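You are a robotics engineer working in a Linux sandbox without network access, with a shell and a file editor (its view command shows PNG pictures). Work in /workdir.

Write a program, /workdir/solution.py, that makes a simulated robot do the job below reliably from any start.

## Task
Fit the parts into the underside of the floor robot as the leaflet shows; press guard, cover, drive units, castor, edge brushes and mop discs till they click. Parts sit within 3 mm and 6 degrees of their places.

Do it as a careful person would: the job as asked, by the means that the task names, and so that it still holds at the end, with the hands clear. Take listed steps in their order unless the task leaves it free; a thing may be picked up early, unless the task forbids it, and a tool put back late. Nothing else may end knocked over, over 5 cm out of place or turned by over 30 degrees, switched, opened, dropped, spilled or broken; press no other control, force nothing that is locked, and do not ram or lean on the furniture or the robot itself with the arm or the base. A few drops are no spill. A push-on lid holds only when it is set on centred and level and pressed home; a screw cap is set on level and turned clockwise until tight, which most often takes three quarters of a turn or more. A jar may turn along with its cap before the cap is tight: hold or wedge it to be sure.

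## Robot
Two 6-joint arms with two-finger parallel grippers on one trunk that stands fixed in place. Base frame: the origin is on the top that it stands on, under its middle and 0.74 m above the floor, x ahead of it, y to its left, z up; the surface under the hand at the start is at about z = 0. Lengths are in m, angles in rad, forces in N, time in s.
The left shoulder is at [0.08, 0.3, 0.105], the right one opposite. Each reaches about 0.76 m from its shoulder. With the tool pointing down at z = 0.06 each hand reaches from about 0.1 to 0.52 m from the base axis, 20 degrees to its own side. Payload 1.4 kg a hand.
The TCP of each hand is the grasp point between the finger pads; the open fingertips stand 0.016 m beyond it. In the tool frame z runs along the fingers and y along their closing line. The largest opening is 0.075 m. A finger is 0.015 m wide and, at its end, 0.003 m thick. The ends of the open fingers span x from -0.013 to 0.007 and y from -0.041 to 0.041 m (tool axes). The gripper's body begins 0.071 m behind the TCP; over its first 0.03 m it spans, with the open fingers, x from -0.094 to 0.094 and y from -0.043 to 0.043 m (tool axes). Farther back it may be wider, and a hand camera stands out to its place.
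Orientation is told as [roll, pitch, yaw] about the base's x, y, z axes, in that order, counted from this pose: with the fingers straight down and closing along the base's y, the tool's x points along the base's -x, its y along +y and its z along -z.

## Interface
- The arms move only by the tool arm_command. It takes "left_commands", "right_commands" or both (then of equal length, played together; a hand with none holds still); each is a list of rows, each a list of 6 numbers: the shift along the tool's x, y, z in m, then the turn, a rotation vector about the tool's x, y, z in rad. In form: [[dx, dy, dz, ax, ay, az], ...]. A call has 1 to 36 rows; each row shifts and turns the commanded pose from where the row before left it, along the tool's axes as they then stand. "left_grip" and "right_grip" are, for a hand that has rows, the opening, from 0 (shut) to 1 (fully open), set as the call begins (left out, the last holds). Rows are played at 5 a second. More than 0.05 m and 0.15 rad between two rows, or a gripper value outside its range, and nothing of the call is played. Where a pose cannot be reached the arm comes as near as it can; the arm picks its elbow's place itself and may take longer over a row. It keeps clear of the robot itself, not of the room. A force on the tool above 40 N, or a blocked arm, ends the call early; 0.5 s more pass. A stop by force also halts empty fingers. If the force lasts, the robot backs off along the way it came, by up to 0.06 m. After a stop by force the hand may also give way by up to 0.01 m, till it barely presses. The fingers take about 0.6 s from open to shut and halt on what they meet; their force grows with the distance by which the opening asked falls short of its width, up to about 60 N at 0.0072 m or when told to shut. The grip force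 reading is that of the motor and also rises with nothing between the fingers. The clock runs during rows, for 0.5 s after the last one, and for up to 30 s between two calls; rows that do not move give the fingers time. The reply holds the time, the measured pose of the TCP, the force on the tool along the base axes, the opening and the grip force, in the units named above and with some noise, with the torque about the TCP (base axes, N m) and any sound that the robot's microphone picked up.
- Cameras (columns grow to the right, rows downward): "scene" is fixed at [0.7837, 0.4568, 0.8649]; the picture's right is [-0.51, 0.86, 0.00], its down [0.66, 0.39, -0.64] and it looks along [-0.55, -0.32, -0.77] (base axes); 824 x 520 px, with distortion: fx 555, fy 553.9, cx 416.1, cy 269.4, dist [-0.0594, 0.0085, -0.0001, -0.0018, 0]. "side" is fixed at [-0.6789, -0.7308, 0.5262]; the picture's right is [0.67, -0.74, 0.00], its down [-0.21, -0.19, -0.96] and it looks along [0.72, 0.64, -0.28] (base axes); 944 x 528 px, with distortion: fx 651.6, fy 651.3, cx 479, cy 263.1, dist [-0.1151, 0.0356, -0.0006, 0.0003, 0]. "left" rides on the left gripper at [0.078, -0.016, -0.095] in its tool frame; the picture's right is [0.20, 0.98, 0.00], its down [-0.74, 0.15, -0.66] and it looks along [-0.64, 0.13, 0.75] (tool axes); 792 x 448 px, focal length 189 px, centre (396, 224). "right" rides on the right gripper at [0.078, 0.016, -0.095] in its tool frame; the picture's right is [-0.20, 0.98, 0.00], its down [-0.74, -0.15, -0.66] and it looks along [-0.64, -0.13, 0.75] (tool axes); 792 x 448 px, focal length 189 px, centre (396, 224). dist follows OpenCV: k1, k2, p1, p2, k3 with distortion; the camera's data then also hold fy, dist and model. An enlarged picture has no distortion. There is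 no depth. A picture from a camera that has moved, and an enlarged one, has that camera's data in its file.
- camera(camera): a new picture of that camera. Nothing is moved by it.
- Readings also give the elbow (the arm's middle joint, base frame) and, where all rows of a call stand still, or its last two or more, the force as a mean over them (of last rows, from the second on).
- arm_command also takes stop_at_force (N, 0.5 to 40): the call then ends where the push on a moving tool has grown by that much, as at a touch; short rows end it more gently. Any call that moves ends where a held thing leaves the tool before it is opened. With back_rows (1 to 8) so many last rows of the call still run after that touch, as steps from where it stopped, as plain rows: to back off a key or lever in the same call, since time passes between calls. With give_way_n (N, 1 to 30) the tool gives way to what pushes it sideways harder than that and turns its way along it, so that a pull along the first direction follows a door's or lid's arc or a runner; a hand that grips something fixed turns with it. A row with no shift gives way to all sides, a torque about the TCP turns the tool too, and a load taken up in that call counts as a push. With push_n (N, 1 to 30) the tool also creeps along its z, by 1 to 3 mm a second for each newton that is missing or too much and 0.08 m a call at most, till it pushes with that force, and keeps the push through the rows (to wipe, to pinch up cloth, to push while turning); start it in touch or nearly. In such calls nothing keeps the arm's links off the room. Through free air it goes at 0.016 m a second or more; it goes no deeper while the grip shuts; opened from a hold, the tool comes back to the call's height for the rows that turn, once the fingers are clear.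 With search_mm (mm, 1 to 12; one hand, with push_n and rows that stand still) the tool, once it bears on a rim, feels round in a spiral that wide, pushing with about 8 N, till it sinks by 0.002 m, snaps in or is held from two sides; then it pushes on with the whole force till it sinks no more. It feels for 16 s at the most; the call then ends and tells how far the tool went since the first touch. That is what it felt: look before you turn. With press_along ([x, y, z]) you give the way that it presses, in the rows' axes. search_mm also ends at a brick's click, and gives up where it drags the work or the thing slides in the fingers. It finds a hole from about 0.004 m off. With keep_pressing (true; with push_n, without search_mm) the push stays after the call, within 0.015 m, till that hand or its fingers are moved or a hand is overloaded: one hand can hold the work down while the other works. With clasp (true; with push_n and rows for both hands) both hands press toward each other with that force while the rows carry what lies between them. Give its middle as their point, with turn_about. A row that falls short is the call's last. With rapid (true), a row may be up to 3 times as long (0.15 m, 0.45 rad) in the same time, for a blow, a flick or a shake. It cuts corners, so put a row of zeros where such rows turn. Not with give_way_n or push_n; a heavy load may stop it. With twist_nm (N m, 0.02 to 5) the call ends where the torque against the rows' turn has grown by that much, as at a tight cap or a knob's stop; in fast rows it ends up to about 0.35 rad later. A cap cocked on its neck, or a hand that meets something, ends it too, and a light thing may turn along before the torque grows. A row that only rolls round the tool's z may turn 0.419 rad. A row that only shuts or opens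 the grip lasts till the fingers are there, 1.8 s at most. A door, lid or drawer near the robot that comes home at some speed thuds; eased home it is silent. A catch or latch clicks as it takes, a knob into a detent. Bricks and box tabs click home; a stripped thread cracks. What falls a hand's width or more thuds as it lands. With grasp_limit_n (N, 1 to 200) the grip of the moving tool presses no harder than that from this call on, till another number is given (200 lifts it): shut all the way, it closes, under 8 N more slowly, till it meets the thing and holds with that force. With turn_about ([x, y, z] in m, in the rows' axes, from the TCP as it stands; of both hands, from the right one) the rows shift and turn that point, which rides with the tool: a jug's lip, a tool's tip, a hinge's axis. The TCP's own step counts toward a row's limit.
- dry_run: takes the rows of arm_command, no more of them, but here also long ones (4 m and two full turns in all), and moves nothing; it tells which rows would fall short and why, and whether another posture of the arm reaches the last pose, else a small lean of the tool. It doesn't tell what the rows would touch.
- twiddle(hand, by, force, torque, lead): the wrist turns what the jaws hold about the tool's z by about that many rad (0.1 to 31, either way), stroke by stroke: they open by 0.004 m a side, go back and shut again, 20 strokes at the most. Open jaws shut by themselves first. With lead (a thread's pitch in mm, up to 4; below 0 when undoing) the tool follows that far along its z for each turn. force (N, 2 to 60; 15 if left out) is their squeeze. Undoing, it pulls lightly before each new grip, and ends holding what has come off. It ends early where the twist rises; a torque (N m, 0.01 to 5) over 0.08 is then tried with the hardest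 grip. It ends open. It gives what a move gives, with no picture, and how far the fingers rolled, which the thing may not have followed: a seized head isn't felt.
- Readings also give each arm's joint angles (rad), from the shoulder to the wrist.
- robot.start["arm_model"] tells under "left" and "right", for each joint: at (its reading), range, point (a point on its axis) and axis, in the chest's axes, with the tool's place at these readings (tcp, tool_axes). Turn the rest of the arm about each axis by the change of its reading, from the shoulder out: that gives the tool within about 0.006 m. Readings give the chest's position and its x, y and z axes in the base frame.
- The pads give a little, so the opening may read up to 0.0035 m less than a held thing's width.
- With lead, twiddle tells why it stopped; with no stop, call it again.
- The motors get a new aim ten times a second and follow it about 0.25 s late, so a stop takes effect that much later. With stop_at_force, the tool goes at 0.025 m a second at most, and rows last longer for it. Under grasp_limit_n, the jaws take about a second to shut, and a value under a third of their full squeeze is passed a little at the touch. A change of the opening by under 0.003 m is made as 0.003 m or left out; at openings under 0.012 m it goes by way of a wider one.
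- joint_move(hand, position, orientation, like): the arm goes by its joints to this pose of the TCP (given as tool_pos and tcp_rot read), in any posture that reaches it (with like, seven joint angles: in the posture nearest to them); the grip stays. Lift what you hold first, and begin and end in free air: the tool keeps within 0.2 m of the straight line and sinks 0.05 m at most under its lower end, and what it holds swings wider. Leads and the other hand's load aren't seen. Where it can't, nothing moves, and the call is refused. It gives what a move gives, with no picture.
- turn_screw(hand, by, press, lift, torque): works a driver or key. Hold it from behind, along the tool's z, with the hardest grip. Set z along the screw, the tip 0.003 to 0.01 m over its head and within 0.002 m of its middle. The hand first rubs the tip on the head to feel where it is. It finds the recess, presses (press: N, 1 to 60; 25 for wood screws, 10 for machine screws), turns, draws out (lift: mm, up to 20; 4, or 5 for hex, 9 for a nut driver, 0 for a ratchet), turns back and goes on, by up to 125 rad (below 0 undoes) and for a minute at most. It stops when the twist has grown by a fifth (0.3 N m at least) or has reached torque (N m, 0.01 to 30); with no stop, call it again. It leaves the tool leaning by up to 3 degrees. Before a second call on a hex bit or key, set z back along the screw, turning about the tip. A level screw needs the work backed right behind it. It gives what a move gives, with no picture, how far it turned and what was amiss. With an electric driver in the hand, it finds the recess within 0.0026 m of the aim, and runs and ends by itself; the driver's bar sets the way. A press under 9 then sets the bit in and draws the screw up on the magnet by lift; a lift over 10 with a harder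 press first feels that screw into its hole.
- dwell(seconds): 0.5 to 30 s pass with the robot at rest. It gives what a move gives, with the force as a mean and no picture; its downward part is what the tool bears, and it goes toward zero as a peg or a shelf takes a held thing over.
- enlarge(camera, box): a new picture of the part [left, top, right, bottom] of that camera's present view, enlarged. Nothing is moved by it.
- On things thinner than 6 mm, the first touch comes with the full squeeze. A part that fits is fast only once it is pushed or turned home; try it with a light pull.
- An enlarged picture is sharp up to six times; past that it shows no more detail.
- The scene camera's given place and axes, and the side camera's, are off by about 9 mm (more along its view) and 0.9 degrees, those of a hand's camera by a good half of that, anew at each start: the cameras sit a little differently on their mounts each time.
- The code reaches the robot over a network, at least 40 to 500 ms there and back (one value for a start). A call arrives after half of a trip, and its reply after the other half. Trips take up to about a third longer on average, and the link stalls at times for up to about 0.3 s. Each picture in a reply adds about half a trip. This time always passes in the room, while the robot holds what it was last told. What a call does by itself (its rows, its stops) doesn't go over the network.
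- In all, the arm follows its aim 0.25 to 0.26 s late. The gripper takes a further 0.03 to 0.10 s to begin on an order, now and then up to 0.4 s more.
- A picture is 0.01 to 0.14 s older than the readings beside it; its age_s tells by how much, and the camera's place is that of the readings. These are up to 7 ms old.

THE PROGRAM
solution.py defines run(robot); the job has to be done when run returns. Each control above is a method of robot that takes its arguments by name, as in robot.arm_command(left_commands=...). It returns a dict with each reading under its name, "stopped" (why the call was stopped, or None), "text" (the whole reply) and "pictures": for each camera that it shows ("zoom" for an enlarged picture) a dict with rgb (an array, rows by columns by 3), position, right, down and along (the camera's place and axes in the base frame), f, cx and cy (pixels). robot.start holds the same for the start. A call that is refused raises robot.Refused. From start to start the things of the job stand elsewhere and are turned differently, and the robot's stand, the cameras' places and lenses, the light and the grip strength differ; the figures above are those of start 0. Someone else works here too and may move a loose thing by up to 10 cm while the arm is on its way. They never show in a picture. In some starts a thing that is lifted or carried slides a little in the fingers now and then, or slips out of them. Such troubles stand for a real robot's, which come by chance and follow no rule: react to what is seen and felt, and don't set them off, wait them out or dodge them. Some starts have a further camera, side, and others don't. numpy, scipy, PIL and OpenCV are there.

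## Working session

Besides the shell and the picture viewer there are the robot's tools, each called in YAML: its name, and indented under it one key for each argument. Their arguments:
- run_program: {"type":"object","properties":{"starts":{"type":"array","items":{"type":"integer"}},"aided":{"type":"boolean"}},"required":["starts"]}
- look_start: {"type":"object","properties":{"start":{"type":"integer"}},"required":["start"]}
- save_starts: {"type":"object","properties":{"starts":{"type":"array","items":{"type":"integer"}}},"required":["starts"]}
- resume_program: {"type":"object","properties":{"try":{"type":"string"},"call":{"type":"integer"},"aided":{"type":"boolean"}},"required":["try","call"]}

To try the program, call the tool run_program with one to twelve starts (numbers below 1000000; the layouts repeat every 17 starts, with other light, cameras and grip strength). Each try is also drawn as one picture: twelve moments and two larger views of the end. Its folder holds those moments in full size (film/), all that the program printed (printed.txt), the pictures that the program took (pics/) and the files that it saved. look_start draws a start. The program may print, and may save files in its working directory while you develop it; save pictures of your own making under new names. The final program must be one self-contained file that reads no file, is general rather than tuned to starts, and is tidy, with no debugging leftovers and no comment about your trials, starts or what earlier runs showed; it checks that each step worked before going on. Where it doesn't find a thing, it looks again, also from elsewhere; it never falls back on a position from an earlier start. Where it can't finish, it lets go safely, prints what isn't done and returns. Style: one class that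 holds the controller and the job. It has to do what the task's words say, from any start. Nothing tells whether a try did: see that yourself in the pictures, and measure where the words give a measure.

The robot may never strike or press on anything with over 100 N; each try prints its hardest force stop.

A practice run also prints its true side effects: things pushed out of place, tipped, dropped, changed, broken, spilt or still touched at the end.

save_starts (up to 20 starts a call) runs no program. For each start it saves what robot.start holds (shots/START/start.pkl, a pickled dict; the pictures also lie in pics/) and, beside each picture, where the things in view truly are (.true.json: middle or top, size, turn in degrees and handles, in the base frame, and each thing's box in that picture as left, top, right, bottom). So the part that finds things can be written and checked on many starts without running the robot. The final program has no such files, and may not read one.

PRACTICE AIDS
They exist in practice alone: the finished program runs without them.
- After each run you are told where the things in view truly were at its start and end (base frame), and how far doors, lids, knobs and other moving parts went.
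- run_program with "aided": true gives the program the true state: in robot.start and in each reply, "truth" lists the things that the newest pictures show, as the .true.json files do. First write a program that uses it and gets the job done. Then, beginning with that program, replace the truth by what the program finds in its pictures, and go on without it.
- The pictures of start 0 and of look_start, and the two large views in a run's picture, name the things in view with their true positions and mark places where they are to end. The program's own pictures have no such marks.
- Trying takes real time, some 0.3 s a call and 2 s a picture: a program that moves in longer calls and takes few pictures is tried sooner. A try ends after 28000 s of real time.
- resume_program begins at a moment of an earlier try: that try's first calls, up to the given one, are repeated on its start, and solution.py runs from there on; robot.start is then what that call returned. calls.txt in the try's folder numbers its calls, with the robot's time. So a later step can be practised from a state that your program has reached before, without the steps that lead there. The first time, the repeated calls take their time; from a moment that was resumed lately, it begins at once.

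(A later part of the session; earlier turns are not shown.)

View /workdir/runs/029_start183/film/07_1118s.png

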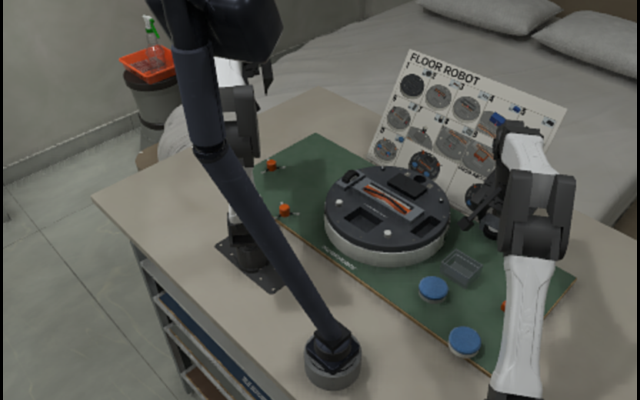

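```bash
cd /workdir && wc -l dev/src/* && cat dev/src/g_control.py
```

```text
    91 dev/src/a_geom.py
   144 dev/src/b_shapes.py
   102 dev/src/c_models.py
   247 dev/src/d_vision.py
   195 dev/src/e_arm.py
   162 dev/src/f_parts.py
   255 dev/src/g_control.py
   156 dev/src/h_look.py
   128 dev/src/i_search.py
   149 dev/src/j_plan.py
   343 dev/src/k_job.py
  1972 total


# ---------------------------------------------------------------- the controller and the job

FRICTION = np.array([5.0, 13.0, 17.0, 11.0, 13.0, 12.0]) * 1e-3
STIFFNESS = np.array([80.0, 80.0, 80.0, 10.0, 10.0, 10.0])
SQUEEZE, TOUCH = 45.0, 8.0
HOVER = 45 * MM
FINGERTIPS = np.array([(-6, 0, 16), (6, 0, 16)]) * MM
PRESSES = (8, 12, 16, 20, 24, 28, 32, 36)
SEEN, SURE = 0.3, 0.56


class Assembler:
    """Drives both arms and fits the parts. A step that fails raises RuntimeError."""

    def __init__(self, robot):
        self.robot = robot
        self.kinds = part_kinds()
        self.deck_model = deck_shape()
        self.deck = self.board = self.leaflet = None
        self.stand = np.eye(4)
        self.parts = [Record(kind=kind, pose=None, last=None, seat=None, clicked=False, presses=0)
                      for kind in self.kinds for _ in kind.seats]
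        self.clicked = False
        self.venture, self.mishaps = None, []
        self.random = np.random.default_rng(1)
        self.arms = [self.make_arm(name, side) for name, side in (("left", 1.0), ("right", -1.0))]

    # -------------------------------------------------------- moving

    def make_arm(self, name, side):
        start = self.robot.start
        arm = Record(name=name, side=side, errors=np.zeros(len(ERROR_SIGMAS)), covariance=np.diag(ERROR_SIGMAS ** 2),
                     sightings=[], balance=None, part=None, held=None, width=0.0, origin=None,
                     adrift=True, stopped=None, balks=0)
        self.read(arm, start)
        arm.aim = arm.q
        arm.given_mount = inverse(links(side, arm.q)[-1]) @ camera_pose(start["pictures"][name])
        arm.rest = np.array([-0.85, -0.35, 1.6, 1.25, np.pi / 2, 0.0])
        q = self.random.uniform([-1.7, -0.9, 0.6, -0.2, 0.7, -1.9], [1.7, 1.2, 2.5, 1.45, 2.45, 1.9], (12000, 6))
        tools = links(side, q)[-1]
        arm.postures = q[(tools[:, 2, 2] < -0.55) & (tools[:, 2, 3] > 0.1) & (tools[:, 2, 3] < 0.3)]
        return arm

    def read(self, arm, reply):
        turn = Rotation.from_euler("xyz", reply[arm.name + "_tcp_rot"]).as_matrix()
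        arm.q = joint_angles(arm.side, pose(turn @ TOOL_DOWN, reply[arm.name + "_tool_pos"]))[0]
        arm.opening = reply[arm.name + "_opening"]
        arm.push = reply[arm.name + "_wrist_force"][2]
        self.listen(reply)

    def listen(self, reply):
        heard = reply["text"].lower().partition("heard:")[2]
        self.clicked |= "snap" in heard or "click" in heard

    def play(self, arm, aims, opening=None, **options):
        """Commands the joints through the aims, one a row. False if the arm was stopped or fell short."""
        aims = np.clip(np.atleast_2d(aims), *within_limits(0.035 * (arm.balks % 4)))
        if opening is not None:
            options[arm.name + "_grip"] = float(np.clip(opening / FULL_OPENING, 0, 1))
        while True:
            steps = np.diff(np.vstack([arm.aim, aims]), axis=0)
            rows = rows_through(links(arm.side, arm.aim)[-1], links(arm.side, aims)[-1])
            long = np.flatnonzero((norm(rows[:, :3]) > 0.048) | (norm(rows[:, 3:]) > 0.145))
            if not len(long):
                break
            aims = np.insert(aims, long, aims[long] - steps[long] / 2, axis=0)
        for first in range(0, len(rows), 36):
            reply = self.robot.arm_command(**{arm.name + "_commands": rows[first:first + 36].tolist()}, **options)
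            self.read(arm, reply)
            arm.aim, arm.stopped = aims[:first + 36][-1], reply["stopped"]
            if arm.stopped or "out of reach" in reply["text"]:
                arm.aim, arm.adrift = arm.q, True
                arm.balks += "at its end" in reply["text"]
                return False
        arm.balks = 0
        return True

    def anchor(self, arm):
        """Makes the commanded pose known again after a call that changed it by itself."""
        tool = links(arm.side, arm.q)[-1]
        angles = Rotation.from_matrix(tool[:3, :3] @ TOOL_DOWN).as_euler("xyz")
        try:
            reply = self.robot.joint_move(hand=arm.name, position=tool[:3, 3].tolist(), orientation=angles.tolist(),
                                          like=np.insert(arm.q, 2, 0.0).tolist())
        except self.robot.Refused:
            return
        arm.aim, arm.adrift = arm.q, bool(reply["stopped"])
        self.read(arm, reply)

    def set_grip(self, arm, opening, **options):
        self.play(arm, np.tile(arm.aim, (4, 1)), opening, **options)

    def glide(self, arm, tool, step=6 * MM, lead=1.0):
        """Moves in a straight line, each joint's aim leading it by its friction."""
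        start = true_tool(arm, arm.q)
        way = gap(start, tool)
        count = int(max(norm(way[:3]) / step, norm(way[3:]) / (8 * step))) + 2
        shares = np.sin(np.arange(count + 1) / count * np.pi / 2) ** 2
        path = solve(arm, nudge(start, np.outer(shares, way)))[0]
        rates = np.diff(path, axis=0) / np.diff(shares)[:, None]
        aims = path[1:] + lead * FRICTION * np.sign(rates) * (np.abs(rates) > 0.002)
        return self.play(arm, np.vstack([aims, aims[-1]]))

    def settle(self, arm, tool, tolerance=0.9 * MM, tries=5, pivot=np.zeros(3)):
        """Works off what is left of a move with those joints that are worth breaking loose."""
        subsets = np.array(list(product((0.0, 1.0), repeat=6)))
        weights = np.r_[1, 1, 0.7, 0.08, 0.08, 0.08]
        for attempt in range(tries + 1):
            now = true_tool(arm, arm.q)
            miss = gap(now, tool, pivot) * weights
            if norm(miss) < tolerance or attempt == tries or arm.push > TOUCH:
                break
            effect = gap(now, true_tool(arm, arm.q + 1e-6 * np.eye(6)), pivot).T * weights[:, None] / 1e-6
            usable = effect.T * subsets[..., None]
            moves = (np.linalg.inv(usable @ np.swapaxes(usable, 1, 2) + 0.015 ** 2 * np.eye(6)) @ usable) @ miss
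            scatter = np.maximum(0.0015 + 0.02 * np.abs(moves), 0.005 - np.abs(moves)) * subsets * norm(effect.T)
            move = moves[np.argmin(norm(miss - moves @ effect.T) ** 2 + norm(scatter) ** 2)]
            if not move.any():
                break
            way, lead = np.sign(move), arm.aim - arm.q
            aim = arm.q + np.where(way != 0, move + way * np.clip(lead * way, FRICTION, 2 * FRICTION + 0.01), 0.6 * lead)
            self.play(arm, [(arm.aim + aim) / 2, aim, aim])
        return norm(miss)

    def reach(self, arm, tool, **options):
        self.glide(arm, tool)
        return self.settle(arm, tool, **options)

    def lift(self, arm, height=HOVER):
        tool = true_tool(arm, arm.q)
        self.glide(arm, shift(*height * upward(tool)) @ tool, lead=1.4)

    def levers(self, arm, point):
        """How a point of the tool rises with each joint."""
        return gap(true_tool(arm, arm.q), true_tool(arm, arm.q + 1e-6 * np.eye(6)), point)[:, 2] / 1e-6

    def dip(self, arm, depth, point):
        """Sinks a little by the shoulder alone, which hardly moves the tool sideways."""
        turns = np.linspace(0, -depth / self.levers(arm, point)[1], 5) + FRICTION[1]
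        self.play(arm, (arm.q + arm.aim) / 2 * (np.arange(6) != 1) + np.outer(arm.q[1] + turns, np.arange(6) == 1))

    def bear_down(self, arm, point, forces, until):
        """Presses straight down with a point of the tool, by growing forces, until a condition holds."""
        base, levers = arm.q, self.levers(arm, point)
        for force in forces:
            if until():
                break
            aim = base - levers * force / STIFFNESS - FRICTION * np.tanh(levers / 0.03)
            if not self.play(arm, [(arm.aim + aim) / 2, aim, aim]) or arm.push > 36:
                break
        self.relax(arm)
        return until()

    def relax(self, arm):
        self.play(arm, np.linspace(arm.aim, arm.q, 4)[1:])

    # -------------------------------------------------------- keeping clear

    def obstacles(self, arm=None, without=None):
        bulks = placed(STAND_BULKS, self.stand)
        if self.deck is not None:
            bulks += placed(DECK_BULKS, self.deck)
        if self.board is None:
            bulks.append(bulk(1000, 3000, 0, 400, x=1020))
        else:
            bulks += placed([bulk(780, 320, 0, 12)], self.board)
            bulks += placed([bulk(424, 292, -130, 0, y=145)], self.leaflet @ LEANING)
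        for part in self.parts:
            if part is not without and part.pose is not None:
                bulks += placed(part.kind.bulks, part.pose)
        if arm and any(part.pose is None for part in self.parts):
            bulks.append(bulk(3000, 3000, 0, 90 if self.deck is None else 65))
        if arm:
            bulks += arm_bulks(self.other(arm), self.other(arm).q)
        return bulks

    def other(self, arm):
        return self.arms[arm is self.arms[0]]

    def room(self, arm, q, bulks):
        """The least gap between the arm, with what it holds, and anything else."""
        load = () if arm.part is None else np.pad(carry(arm.held, arm.part.kind.corners), ((0, 0), (0, 1)))
        return clearances(*arm_balls(arm, q, arm.opening, load), bulks).min(-1)

    def waypoints(self, arm, ends):
        """Postures above and around both ends of a way, and some high ones between them."""
        steps = self.random.normal(np.r_[0.07 * Z_AXIS, 0, 0, 0], [0.035] * 3 + [0.2] * 3, (24, 6))
        steps[:3] = np.outer((0.03, 0.07, 0.12), np.r_[Z_AXIS, 0, 0, 0])
        near = solve(arm, nudge(true_tool(arm, ends)[:, None], steps))[0].reshape(-1, 6)
        high = arm.postures[links(arm.side, arm.postures)[-1][:, 2, 3] > 0.2]
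        detours = high[np.argsort(norm(high - ends[0]) + norm(high - ends[1]))[:60:5]]
        return np.vstack([np.clip(near, *within_limits(0.05)), detours])

    def route(self, arm, goal):
        """Joint angles to pass through on a short way to goal that keeps well clear of everything."""
        bulks, ends = self.obstacles(arm, arm.part), np.array([arm.q, goal])
        spots, allowed = true_tool(arm, ends)[:, :3, 3], self.room(arm, ends, bulks) - 3 * MM

        def tolls(q):
            away, room = norm(true_tool(arm, q)[:, None, :3, 3] - spots), self.room(arm, q, bulks)
            wanted = np.minimum((allowed + 0.25 * away).min(1), 24 * MM)
            least = np.minimum((allowed + 0.02 * away).min(1), 6 * MM)
            return np.where(room < least, np.inf, 0.2 * np.maximum(wanted - room, 0) / MM)

        nodes = np.vstack([ends, self.waypoints(arm, ends)])
        lengths = norm((nodes[:, None] - nodes) * [2, 2, 2, 1, 1, 0.5]) + 0.15
        costs, checked = lengths + np.maximum.outer(*[tolls(nodes)] * 2), np.eye(len(nodes), dtype=bool)
        for left in range(250, -1, -1):
            following = dijkstra(np.where(checked | bool(left), costs, np.inf), indices=1, return_predecessors=True)[1]
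            if following[0] < 0:
                break
            path = [0]
            while path[-1] != 1:
                path.append(following[path[-1]])
            legs = [(a, b) for a, b in zip(path, path[1:]) if not checked[a, b]]
            if not legs:
                return nodes[path[1:]]
            for a, b in legs:
                q = np.linspace(nodes[a], nodes[b], 4 + int(norm(nodes[b] - nodes[a]) / 0.05))
                costs[a, b] = costs[b, a] = lengths[a, b] + tolls(q).max()
                checked[a, b] = checked[b, a] = True
        raise RuntimeError(f"the {arm.name} arm has no free way")

    def sweep(self, arm, goal):
        """Turns the joints smoothly to these angles. False if the arm fell short of them."""
        if arm.adrift and self.room(arm, arm.q, self.obstacles(arm, arm.part)) > 8 * MM:
            self.anchor(arm)
        tools = links(arm.side, np.linspace(arm.q, goal, 9))[-1]
        steps = gap(tools[:-1], tools[1:])
        count = int(8 * max(norm(steps[:, :3]).max() / 0.028, norm(steps[:, 3:]).max() / 0.085)) + 2
        shares = np.sin(np.r_[1:count + 1, count] / count * np.pi / 2) ** 2
        lead = 0.8 * FRICTION * np.tanh((goal - arm.q) / 0.01)
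        self.play(arm, arm.q + np.outer(shares, goal - arm.q) + lead)
        if arm.stopped:
            raise RuntimeError(f"the {arm.name} arm was stopped on its way")
        if np.abs(arm.q - goal).max() < 0.08:
            return True
        arm.adrift = True
        return False

    def travel(self, arm, goal, opening=None):
        """Goes by a free way to these joint angles."""
        goal = np.clip(goal, *JOINT_LIMITS)
        if not any(all(self.sweep(arm, node) for node in self.route(arm, goal)) for _ in range(3)):
            raise RuntimeError(f"the {arm.name} arm does not get where it should")
        if opening is not None and abs(opening - arm.opening) > 2 * MM:
            self.set_grip(arm, opening)

    def take_over(self, arm):
        """Sends the other arm out of the way."""
        other = self.other(arm)
        if norm(other.q - other.rest) > 0.15:
            self.travel(other, other.rest)
```

```bash
cd /workdir && cat dev/src/k_job.py
```

```text
    # -------------------------------------------------------- parts in view

    def sight_part(self, arm, part, guesses, axes=np.eye(3), any_way=False):
        """Looks at a part and fits its model, from one guess (a pose and its sigmas) after another."""
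        kind, best = part.kind, Record(pose=None, merit=0.0, edge=0.0)
        for start, sigmas in guesses:
            margin = 2.5 * max(sigmas[:3]) + 6 * MM
            corners = kind.corners + margin * np.sign(kind.corners - kind.model.centre)
            view = self.covered(self.look(arm, carry(start, corners)), part)
            view.blockers.append((self.deck_model.hulls, self.deck))
            keep = np.eye(6)
            keep[3:, 3:] -= 0.99 * kind.round * np.outer(start[:3, 2], start[:3, 2])
            covariance = keep @ np.linalg.inv(framed(axes, sigmas)) @ keep.T
            fits = [locate(kind.model, start, covariance, [view], coarse=False, blur=2),
                    locate(kind.model, start, covariance, [view])]
            likeliest = max(fits, key=lambda found: found.merit).pose
            fits += [verify(kind.model, other, view) for other in look_alikes(kind, likeliest) if any_way]
            for found in fits:
                if found.edge > 0.56 and found.quality > SEEN and found.merit > 1.04 * best.merit:
                    best = found
            self.trace("part", view, kind.model, best if any(best is f for f in fits) else fits[1], start, [round(float(f.merit), 2) for f in fits])
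            if best.edge > 0.85:
                break
        return best.pose

    def sight_loose(self, arm, part, doubt):
        tilt = 0.07 if self.uneven(part.kind, part.pose) else 0.025
        sigmas = doubt * np.array([4 * MM, 4 * MM, 2.5 * MM, tilt, tilt, 0.08])
        guesses = [(part.pose, sigmas), (self.rested(part, 0.35), sigmas * [3, 3, 1, 1, 1, 3]), (part.pose, 2.5 * sigmas)]
        place = self.sight_part(arm, part, guesses, any_way=doubt >= 1)
        if place is None:
            self.lose(part, "is not where it was")
        part.pose = place

    def sight_held(self, arm, or_else=()):
        """Measures how the held part sits in the fingers."""
        part, tool = arm.part, true_tool(arm, arm.q)
        part.pose = tool @ arm.held
        guesses = [(part.pose, [2 * MM, 0.6 * MM, 2.5 * MM, 0.02, 0.06, 0.02]),
                   *((tool @ held, [3 * MM, 1.5 * MM, 3 * MM, 0.12, 0.1, 0.12]) for held in or_else),
                   (part.pose, [6 * MM, MM, 6 * MM, 0.06, 0.25, 0.06])]
        place = self.sight_part(arm, part, guesses, tool[:3, :3]) if self.holds(arm) else None
        if place is None:
            raise RuntimeError(f"the {part.kind.name} is not held as it should be")
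        part.pose, arm.held = place, inverse(tool) @ place

    def deck_here(self, arm):
        """The floor robot's pose as this arm's camera sees it from where it is."""
        view = self.covered(self.look(arm, carry(self.deck, circle(0.14))))
        found = locate(self.deck_model, self.deck, np.diag([3 * MM] * 3 + [0.015] * 3) ** 2, [view])
        self.trace("deck", view, self.deck_model, found, self.deck)
        if found.edge < 0.6:
            raise RuntimeError("the floor robot is not where it was")
        return found.pose

    def lose(self, part, why):
        part.last, part.pose = part.pose, None
        raise RuntimeError(f"the {part.kind.name} {why}")

    # -------------------------------------------------------- carrying

    def way_down(self, arm, part, grip):
        """The opening that best passes between a part and its neighbours, and the height from which they are near."""
        tool, heights = part.pose @ grip.pose, np.linspace(0, HOVER, 10)
        q = solve(arm, pose(position=np.outer(heights, upward(tool))) @ tool)[0]
        centres = arm_balls(arm, q, grip.opening)[0][:, :2 * len(FINGER_BALLS)]
        gaps = np.min([distance(centres.reshape(-1, 3), body) for body in self.obstacles(without=part)], 0)
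        gaps = (gaps.reshape(len(q), -1) - np.tile(FINGER_BALLS[:, 3], 2)).min(1)
        leeway = (grip.opening - grip.width) / 2
        leeway = min(leeway, max(4 * MM, (leeway + gaps.min()) / 2))
        return grip.width + 2 * leeway, heights[gaps < 9 * MM].max(initial=0.0) + 5 * MM

    def pick(self, move):
        """Takes the part up, unless a close look shows that it lies otherwise than was planned for."""
        part, arm, grip = move.part, move.arm, move.grip
        part.pose = move.start
        rise = upward(part.pose @ grip.pose)
        tips = carry(part.pose @ grip.pose, FINGERTIPS)
        above = (carry(part.pose, part.kind.corners) @ rise).max() - (tips @ rise).min()
        opening, clear = self.way_down(arm, part, grip)
        close, leeway = min(above, 22 * MM) + 4 * MM, (opening - grip.width) / 2

        def poised(height):
            return shift(*height * rise) @ part.pose @ grip.pose

        self.take_over(arm)
        self.venture = arm, poised(0)
        self.travel(arm, solve(arm, poised(max(HOVER, above + 15 * MM, clear)))[0], opening)
        self.sight_loose(arm, part, 1.0)
        if norm(gap(move.start, part.pose, part.kind.model.centre) * [1, 1, 1, 0.05, 0.05, 0.05]) > 12 * MM:
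            return False
        if clear > close:
            self.reach(arm, poised(clear), tolerance=1.5 * MM, tries=3)
        for _ in range(4):
            self.reach(arm, poised(close), tolerance=min(1.5 * MM, leeway / 3))
            if arm.push > TOUCH:
                self.lift(arm, 15 * MM)
            self.sight_loose(arm, part, 0.4)
            if abs((inverse(true_tool(arm, arm.q)) @ poised(close))[1, 3]) < leeway / 3:
                break
        self.glide(arm, part.pose @ grip.pose)
        self.settle(arm, part.pose @ grip.pose, tolerance=1.5 * MM, tries=1)
        if gap(part.pose @ grip.pose, true_tool(arm, arm.q))[:3] @ rise > 6 * MM:
            self.lift(arm, 25 * MM)
            raise RuntimeError(f"the fingers do not get around the {part.kind.name}")
        self.settle(arm, part.pose @ grip.pose, tolerance=1.5 * MM, tries=2)
        self.set_grip(arm, 0.0, grasp_limit_n=SQUEEZE)
        off = inverse(part.pose @ grip.pose) @ true_tool(arm, arm.q)
        off = pose(rot(rotvec(off[:3, :3]) * Y_AXIS), off[:3, 3] * [1, 0, 1])
        arm.part, arm.width, arm.held = part, grip.width, inverse(grip.snug @ off)
        arm.origin, part.clicked, part.presses = part.pose, False, 0
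        if self.holds(arm):
            self.glide(arm, raised(true_tool(arm, arm.q), HOVER), lead=1.4)
        self.sight_held(arm, [inverse(grip.pose @ off)])
        return True

    def let_go(self, arm):
        if arm.push > TOUCH:
            self.relax(arm)
        arm.part.pose = true_tool(arm, arm.q) @ arm.held
        self.set_grip(arm, arm.opening + 9 * MM)
        arm.part = None
        self.lift(arm)

    def holds(self, arm):
        return arm.opening > arm.width - 5 * MM

    def set_down(self, arm, place):
        part = arm.part
        self.venture = arm, place @ inverse(arm.held)
        self.travel(arm, solve(arm, raised(place, 25 * MM) @ inverse(arm.held))[0])
        with suppress(RuntimeError):
            self.sight_held(arm)
        if not self.holds(arm):
            raise RuntimeError(f"the {part.kind.name} has slipped out of the fingers")
        self.reach(arm, raised(place, 3 * MM) @ inverse(arm.held), tolerance=2 * MM, tries=3)
        foot = carry(true_tool(arm, arm.q) @ arm.held, part.kind.corners)[:, 2].min()
        if arm.push < TOUCH:
            depth = foot - carry(place, part.kind.corners)[:, 2].min() + 3 * MM
            self.dip(arm, depth, carry(arm.held, part.kind.model.centre))
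        self.let_go(arm)
        part.pose = place

    # -------------------------------------------------------- fitting

    def align(self, arm, seat, height, tolerance=0.9 * MM):
        """Brings the held part to a height over its seat and returns the seat as seen from there."""
        kind = arm.part.kind
        weights = [1, 1, 0.4, 0.02, 0.02, 0 if kind.round else kind.model.radius]
        for attempt in range(4):
            self.sight_held(arm)
            seen = self.deck_here(arm) @ seat
            miss = gap(arm.part.pose, raised(seen, height))
            self.trace("miss", miss)
            if attempt == 3 or self.clicked or norm(miss * weights) < tolerance * (1 + 0.4 * attempt):
                return seen
            self.reach(arm, raised(seen, height) @ inverse(arm.held), tolerance=tolerance, pivot=arm.held[:3, 3], tries=4)

    def insert(self, arm, seat):
        """Lowers the held part into its seat as far as the fingers allow, and lets go."""
        part, kind = arm.part, arm.part.kind
        self.venture = arm, self.deck @ seat @ inverse(arm.held)
        self.travel(arm, solve(arm, raised(self.deck @ seat, kind.mouth + 22 * MM) @ inverse(arm.held))[0])
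        self.clicked = False
        for _ in range(5):
            seen = self.align(arm, seat, kind.mouth + 3 * MM)
            release = max(0.0, 2.5 * MM - carry(seat @ inverse(arm.held), FINGERTIPS)[:, 2].min())
            foot = arm.held[:3, 3]

            def height():
                return carry(true_tool(arm, arm.q), foot)[2] - seen[2, 3]

            def entered():
                return self.clicked or height() < max(kind.mouth - 4.5 * MM, release + 2 * MM)

            if not entered():
                self.dip(arm, height() - kind.mouth + 5.5 * MM, foot)
            self.trace("dipped", gap(raised(seen, kind.mouth), true_tool(arm, arm.q) @ arm.held))
            if entered() or self.bear_down(arm, foot, (3, 6, 9), entered):
                self.glide(arm, raised(seen, release - MM) @ inverse(arm.held), 3 * MM)
                self.trace("down", gap(raised(seen, release), true_tool(arm, arm.q) @ arm.held))
                if kind.clicks and release < 2 * MM:
                    self.bear_down(arm, foot, PRESSES[:-2], lambda: self.clicked)
                part.clicked = self.clicked
                return self.let_go(arm)
            self.glide(arm, raised(seen, kind.mouth + 8 * MM) @ inverse(arm.held))
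        raise RuntimeError(f"the {kind.name} does not go in")

    def press_home(self, part, seat):
        """Presses on the top of a part that lies in its seat with the fingertips."""
        kind = part.kind
        part.presses += 1
        arm, tool, tip = self.plan_press(part, seat)
        self.take_over(arm)
        self.travel(arm, solve(arm, raised(self.deck @ tool, 30 * MM))[0], kind.span)
        top = self.deck_here(arm) @ tool
        proud = max(0.0, carry(inverse(self.deck @ seat) @ part.pose, kind.model.corners)[:, 2].max() - kind.height)
        self.reach(arm, raised(top, proud + 4 * MM), tolerance=1.2 * MM, pivot=tip)
        self.clicked = False
        self.dip(arm, proud + 6 * MM, tip)
        self.bear_down(arm, tip, PRESSES if kind.clicks else PRESSES[:2], lambda: self.clicked)
        part.clicked |= self.clicked
        self.lift(arm, 35 * MM)
        self.set_grip(arm, FULL_OPENING)
        return arm

    def check_seat(self, arm, part, seat):
        """Measures how a part lies in its seat and marks it as fitted if it is home."""
        kind = part.kind
        deck = self.deck_here(arm)
        place = self.sight_part(arm, part, [
            (raised(deck @ seat, height), [1.5 * MM, 1.5 * MM, 2 * MM + height / 3] + [0.02 + 4 * height] * 2 + [0.02])
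            for height in (0.0, kind.mouth)])
        if place is None and not part.clicked:
            self.lose(part, "is not in its place")
        part.pose = self.deck @ (seat if place is None else inverse(deck) @ place)
        miss = gap(self.deck @ seat, part.pose, kind.model.centre)
        self.trace("seated", miss)
        if part.clicked or (norm(miss[:3]) < 2.3 * MM and norm(miss[3:5]) < 0.07 and (not kind.clicks or part.presses > 1)):
            part.seat, part.pose = seat, self.deck @ seat

    def deliver(self, move, seats):
        """Brings the held part to a seat or a stand, planning anew if it is not held as was meant."""
        part, arm = move.part, move.arm
        grip = grip_of(inverse(arm.held), move.grip.width)
        slid = norm(gap(move.grip.pose, grip.pose, PINCH * Z_AXIS) * [1, 1, 1, 0.05, 0.05, 0.05])
        target = move.stand @ move.way
        if slid > 6 * MM or np.isinf(self.hold_costs(arm, target @ grip.pose[None], 0.01)[0]):
            grip.seats = move.grip.seats and slid < 15 * MM
            anew = self.best_move([part], seats, arm, [grip])
            if anew is None and move.seat is not None:
                raise RuntimeError(f"the {part.kind.name} is held askew")
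            if anew is None:
                askew = target @ move.grip.snug @ arm.held
                feet = [carry(place, part.kind.corners)[:, 2].min() for place in (target, askew)]
                self.set_down(arm, raised(askew, feet[0] - feet[1]))
                part.last, part.pose = part.pose, None
                return
            move = anew
            self.trace("move", move)
        if move.seat is None:
            self.set_down(arm, move.stand @ move.way)
        else:
            self.insert(arm, move.seat @ move.way)
            self.check_seat(arm, part, move.seat @ move.way)

    def advance(self, kind):
        """Takes the next step toward fitting a part of this kind."""
        loose = [part for part in self.parts if part.kind is kind and part.seat is None]
        taken = [part.seat[:3, 3] for part in self.parts if part.kind is kind and part.seat is not None]
        seats = [seat for seat in kind.seats if all(norm(seat[:3, 3] - spot) > MM for spot in taken)]
        for part, seat in product(loose, seats):
            relative = inverse(self.deck @ seat) @ part.pose
            way = spins(kind)[np.argmin(norm(gap(spins(kind), relative)[:, 3:]))]
            miss = gap(way, relative, kind.model.centre)
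            sunk = miss[2] < kind.mouth - 2 * MM and norm(miss[:2]) < 3 * MM + 0.15 * (kind.mouth - miss[2])
            if sunk and norm(miss[3:]) < (0.25 if kind.clicks else 0.09) and part.presses < 2:
                return self.check_seat(self.press_home(part, seat @ way), part, seat @ way)
        for part in loose:
            part.pose = self.rested(part)
        move = self.best_move(loose, seats)
        if move is None:
            self.lose(loose[0], "cannot be brought to its place as it lies")
        self.trace("move", move)
        if self.pick(move):
            self.deliver(move, seats)

    # -------------------------------------------------------- the job

    def free_hand(self, arm):
        """Puts back what the hand still holds and lifts the hand clear."""
        part = arm.part
        if part is not None:
            self.set_grip(arm, 0.0)
            part.pose = true_tool(arm, arm.q) @ arm.held
            if arm.opening > 8 * MM and norm(gap(part.pose, arm.origin)[:3]) > 8 * MM:
                arm.width = arm.opening
                if self.room(arm, arm.q, self.obstacles(arm, part)) < 8 * MM:
                    self.lift(arm, 30 * MM)
                self.set_down(arm, arm.origin)
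            else:
                self.let_go(arm)
            part.last, part.pose = part.pose, None
        elif self.room(arm, arm.q, self.obstacles(arm)) < 10 * MM:
            self.lift(arm)

    def recover(self):
        """Frees the hands and makes sure of where the floor robot is."""
        for arm in self.arms:
            self.free_hand(arm)
        arm = min(self.arms, key=lambda arm: abs(self.deck[1, 3] - 0.3 * arm.side) + 0.2 * (norm(arm.q - arm.rest) < 0.15))
        try:
            self.view_from_elsewhere(arm, carry(self.deck, circle(0.11, sides=12)), 0.25, [])
            self.deck_here(arm)
        except RuntimeError:
            self.find_floor_robot()

    def fit_all(self, kind):
        troubled, self.mishaps = False, []
        for _ in range(8 + 8 * len(kind.seats)):
            if all(part.seat is not None for part in self.parts if part.kind is kind):
                return
            self.venture = None
            try:
                if troubled:
                    self.recover()
                troubled = False
                if any(part.pose is None for part in self.parts):
                    self.trace("checkpoint")
                    self.search()
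                    self.trace("checkpoint")
                self.advance(kind)
            except RuntimeError as trouble:
                print(f"Trying again: {trouble}.")
                self.trace("TROUBLE", trouble)
                troubled = True
                if self.venture:
                    self.mishaps += [self.venture] * (1 + 2 * self.venture[0].adrift)
            self.trace("checkpoint")
        raise RuntimeError(f"the {kind.name} could not be fitted")

    def withdraw(self):
        for arm in sorted(self.arms, key=lambda arm: -norm(arm.q - arm.rest)):
            for _ in range(2):
                with suppress(RuntimeError, self.robot.Refused):
                    self.free_hand(arm)
                    self.travel(arm, arm.rest)
                    break

    def run(self):
        try:
            self.prepare()
            for kind in self.kinds:
                self.fit_all(kind)
        except (RuntimeError, self.robot.Refused) as trouble:
            print(f"Stopping: {trouble}.")
        self.withdraw()
        undone = [part.kind.name for part in self.parts if part.seat is None]
        print("Not fitted: " + ", ".join(undone) + "." if undone else "All parts are fitted.")

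    def trace(self, *args):
        pass
```

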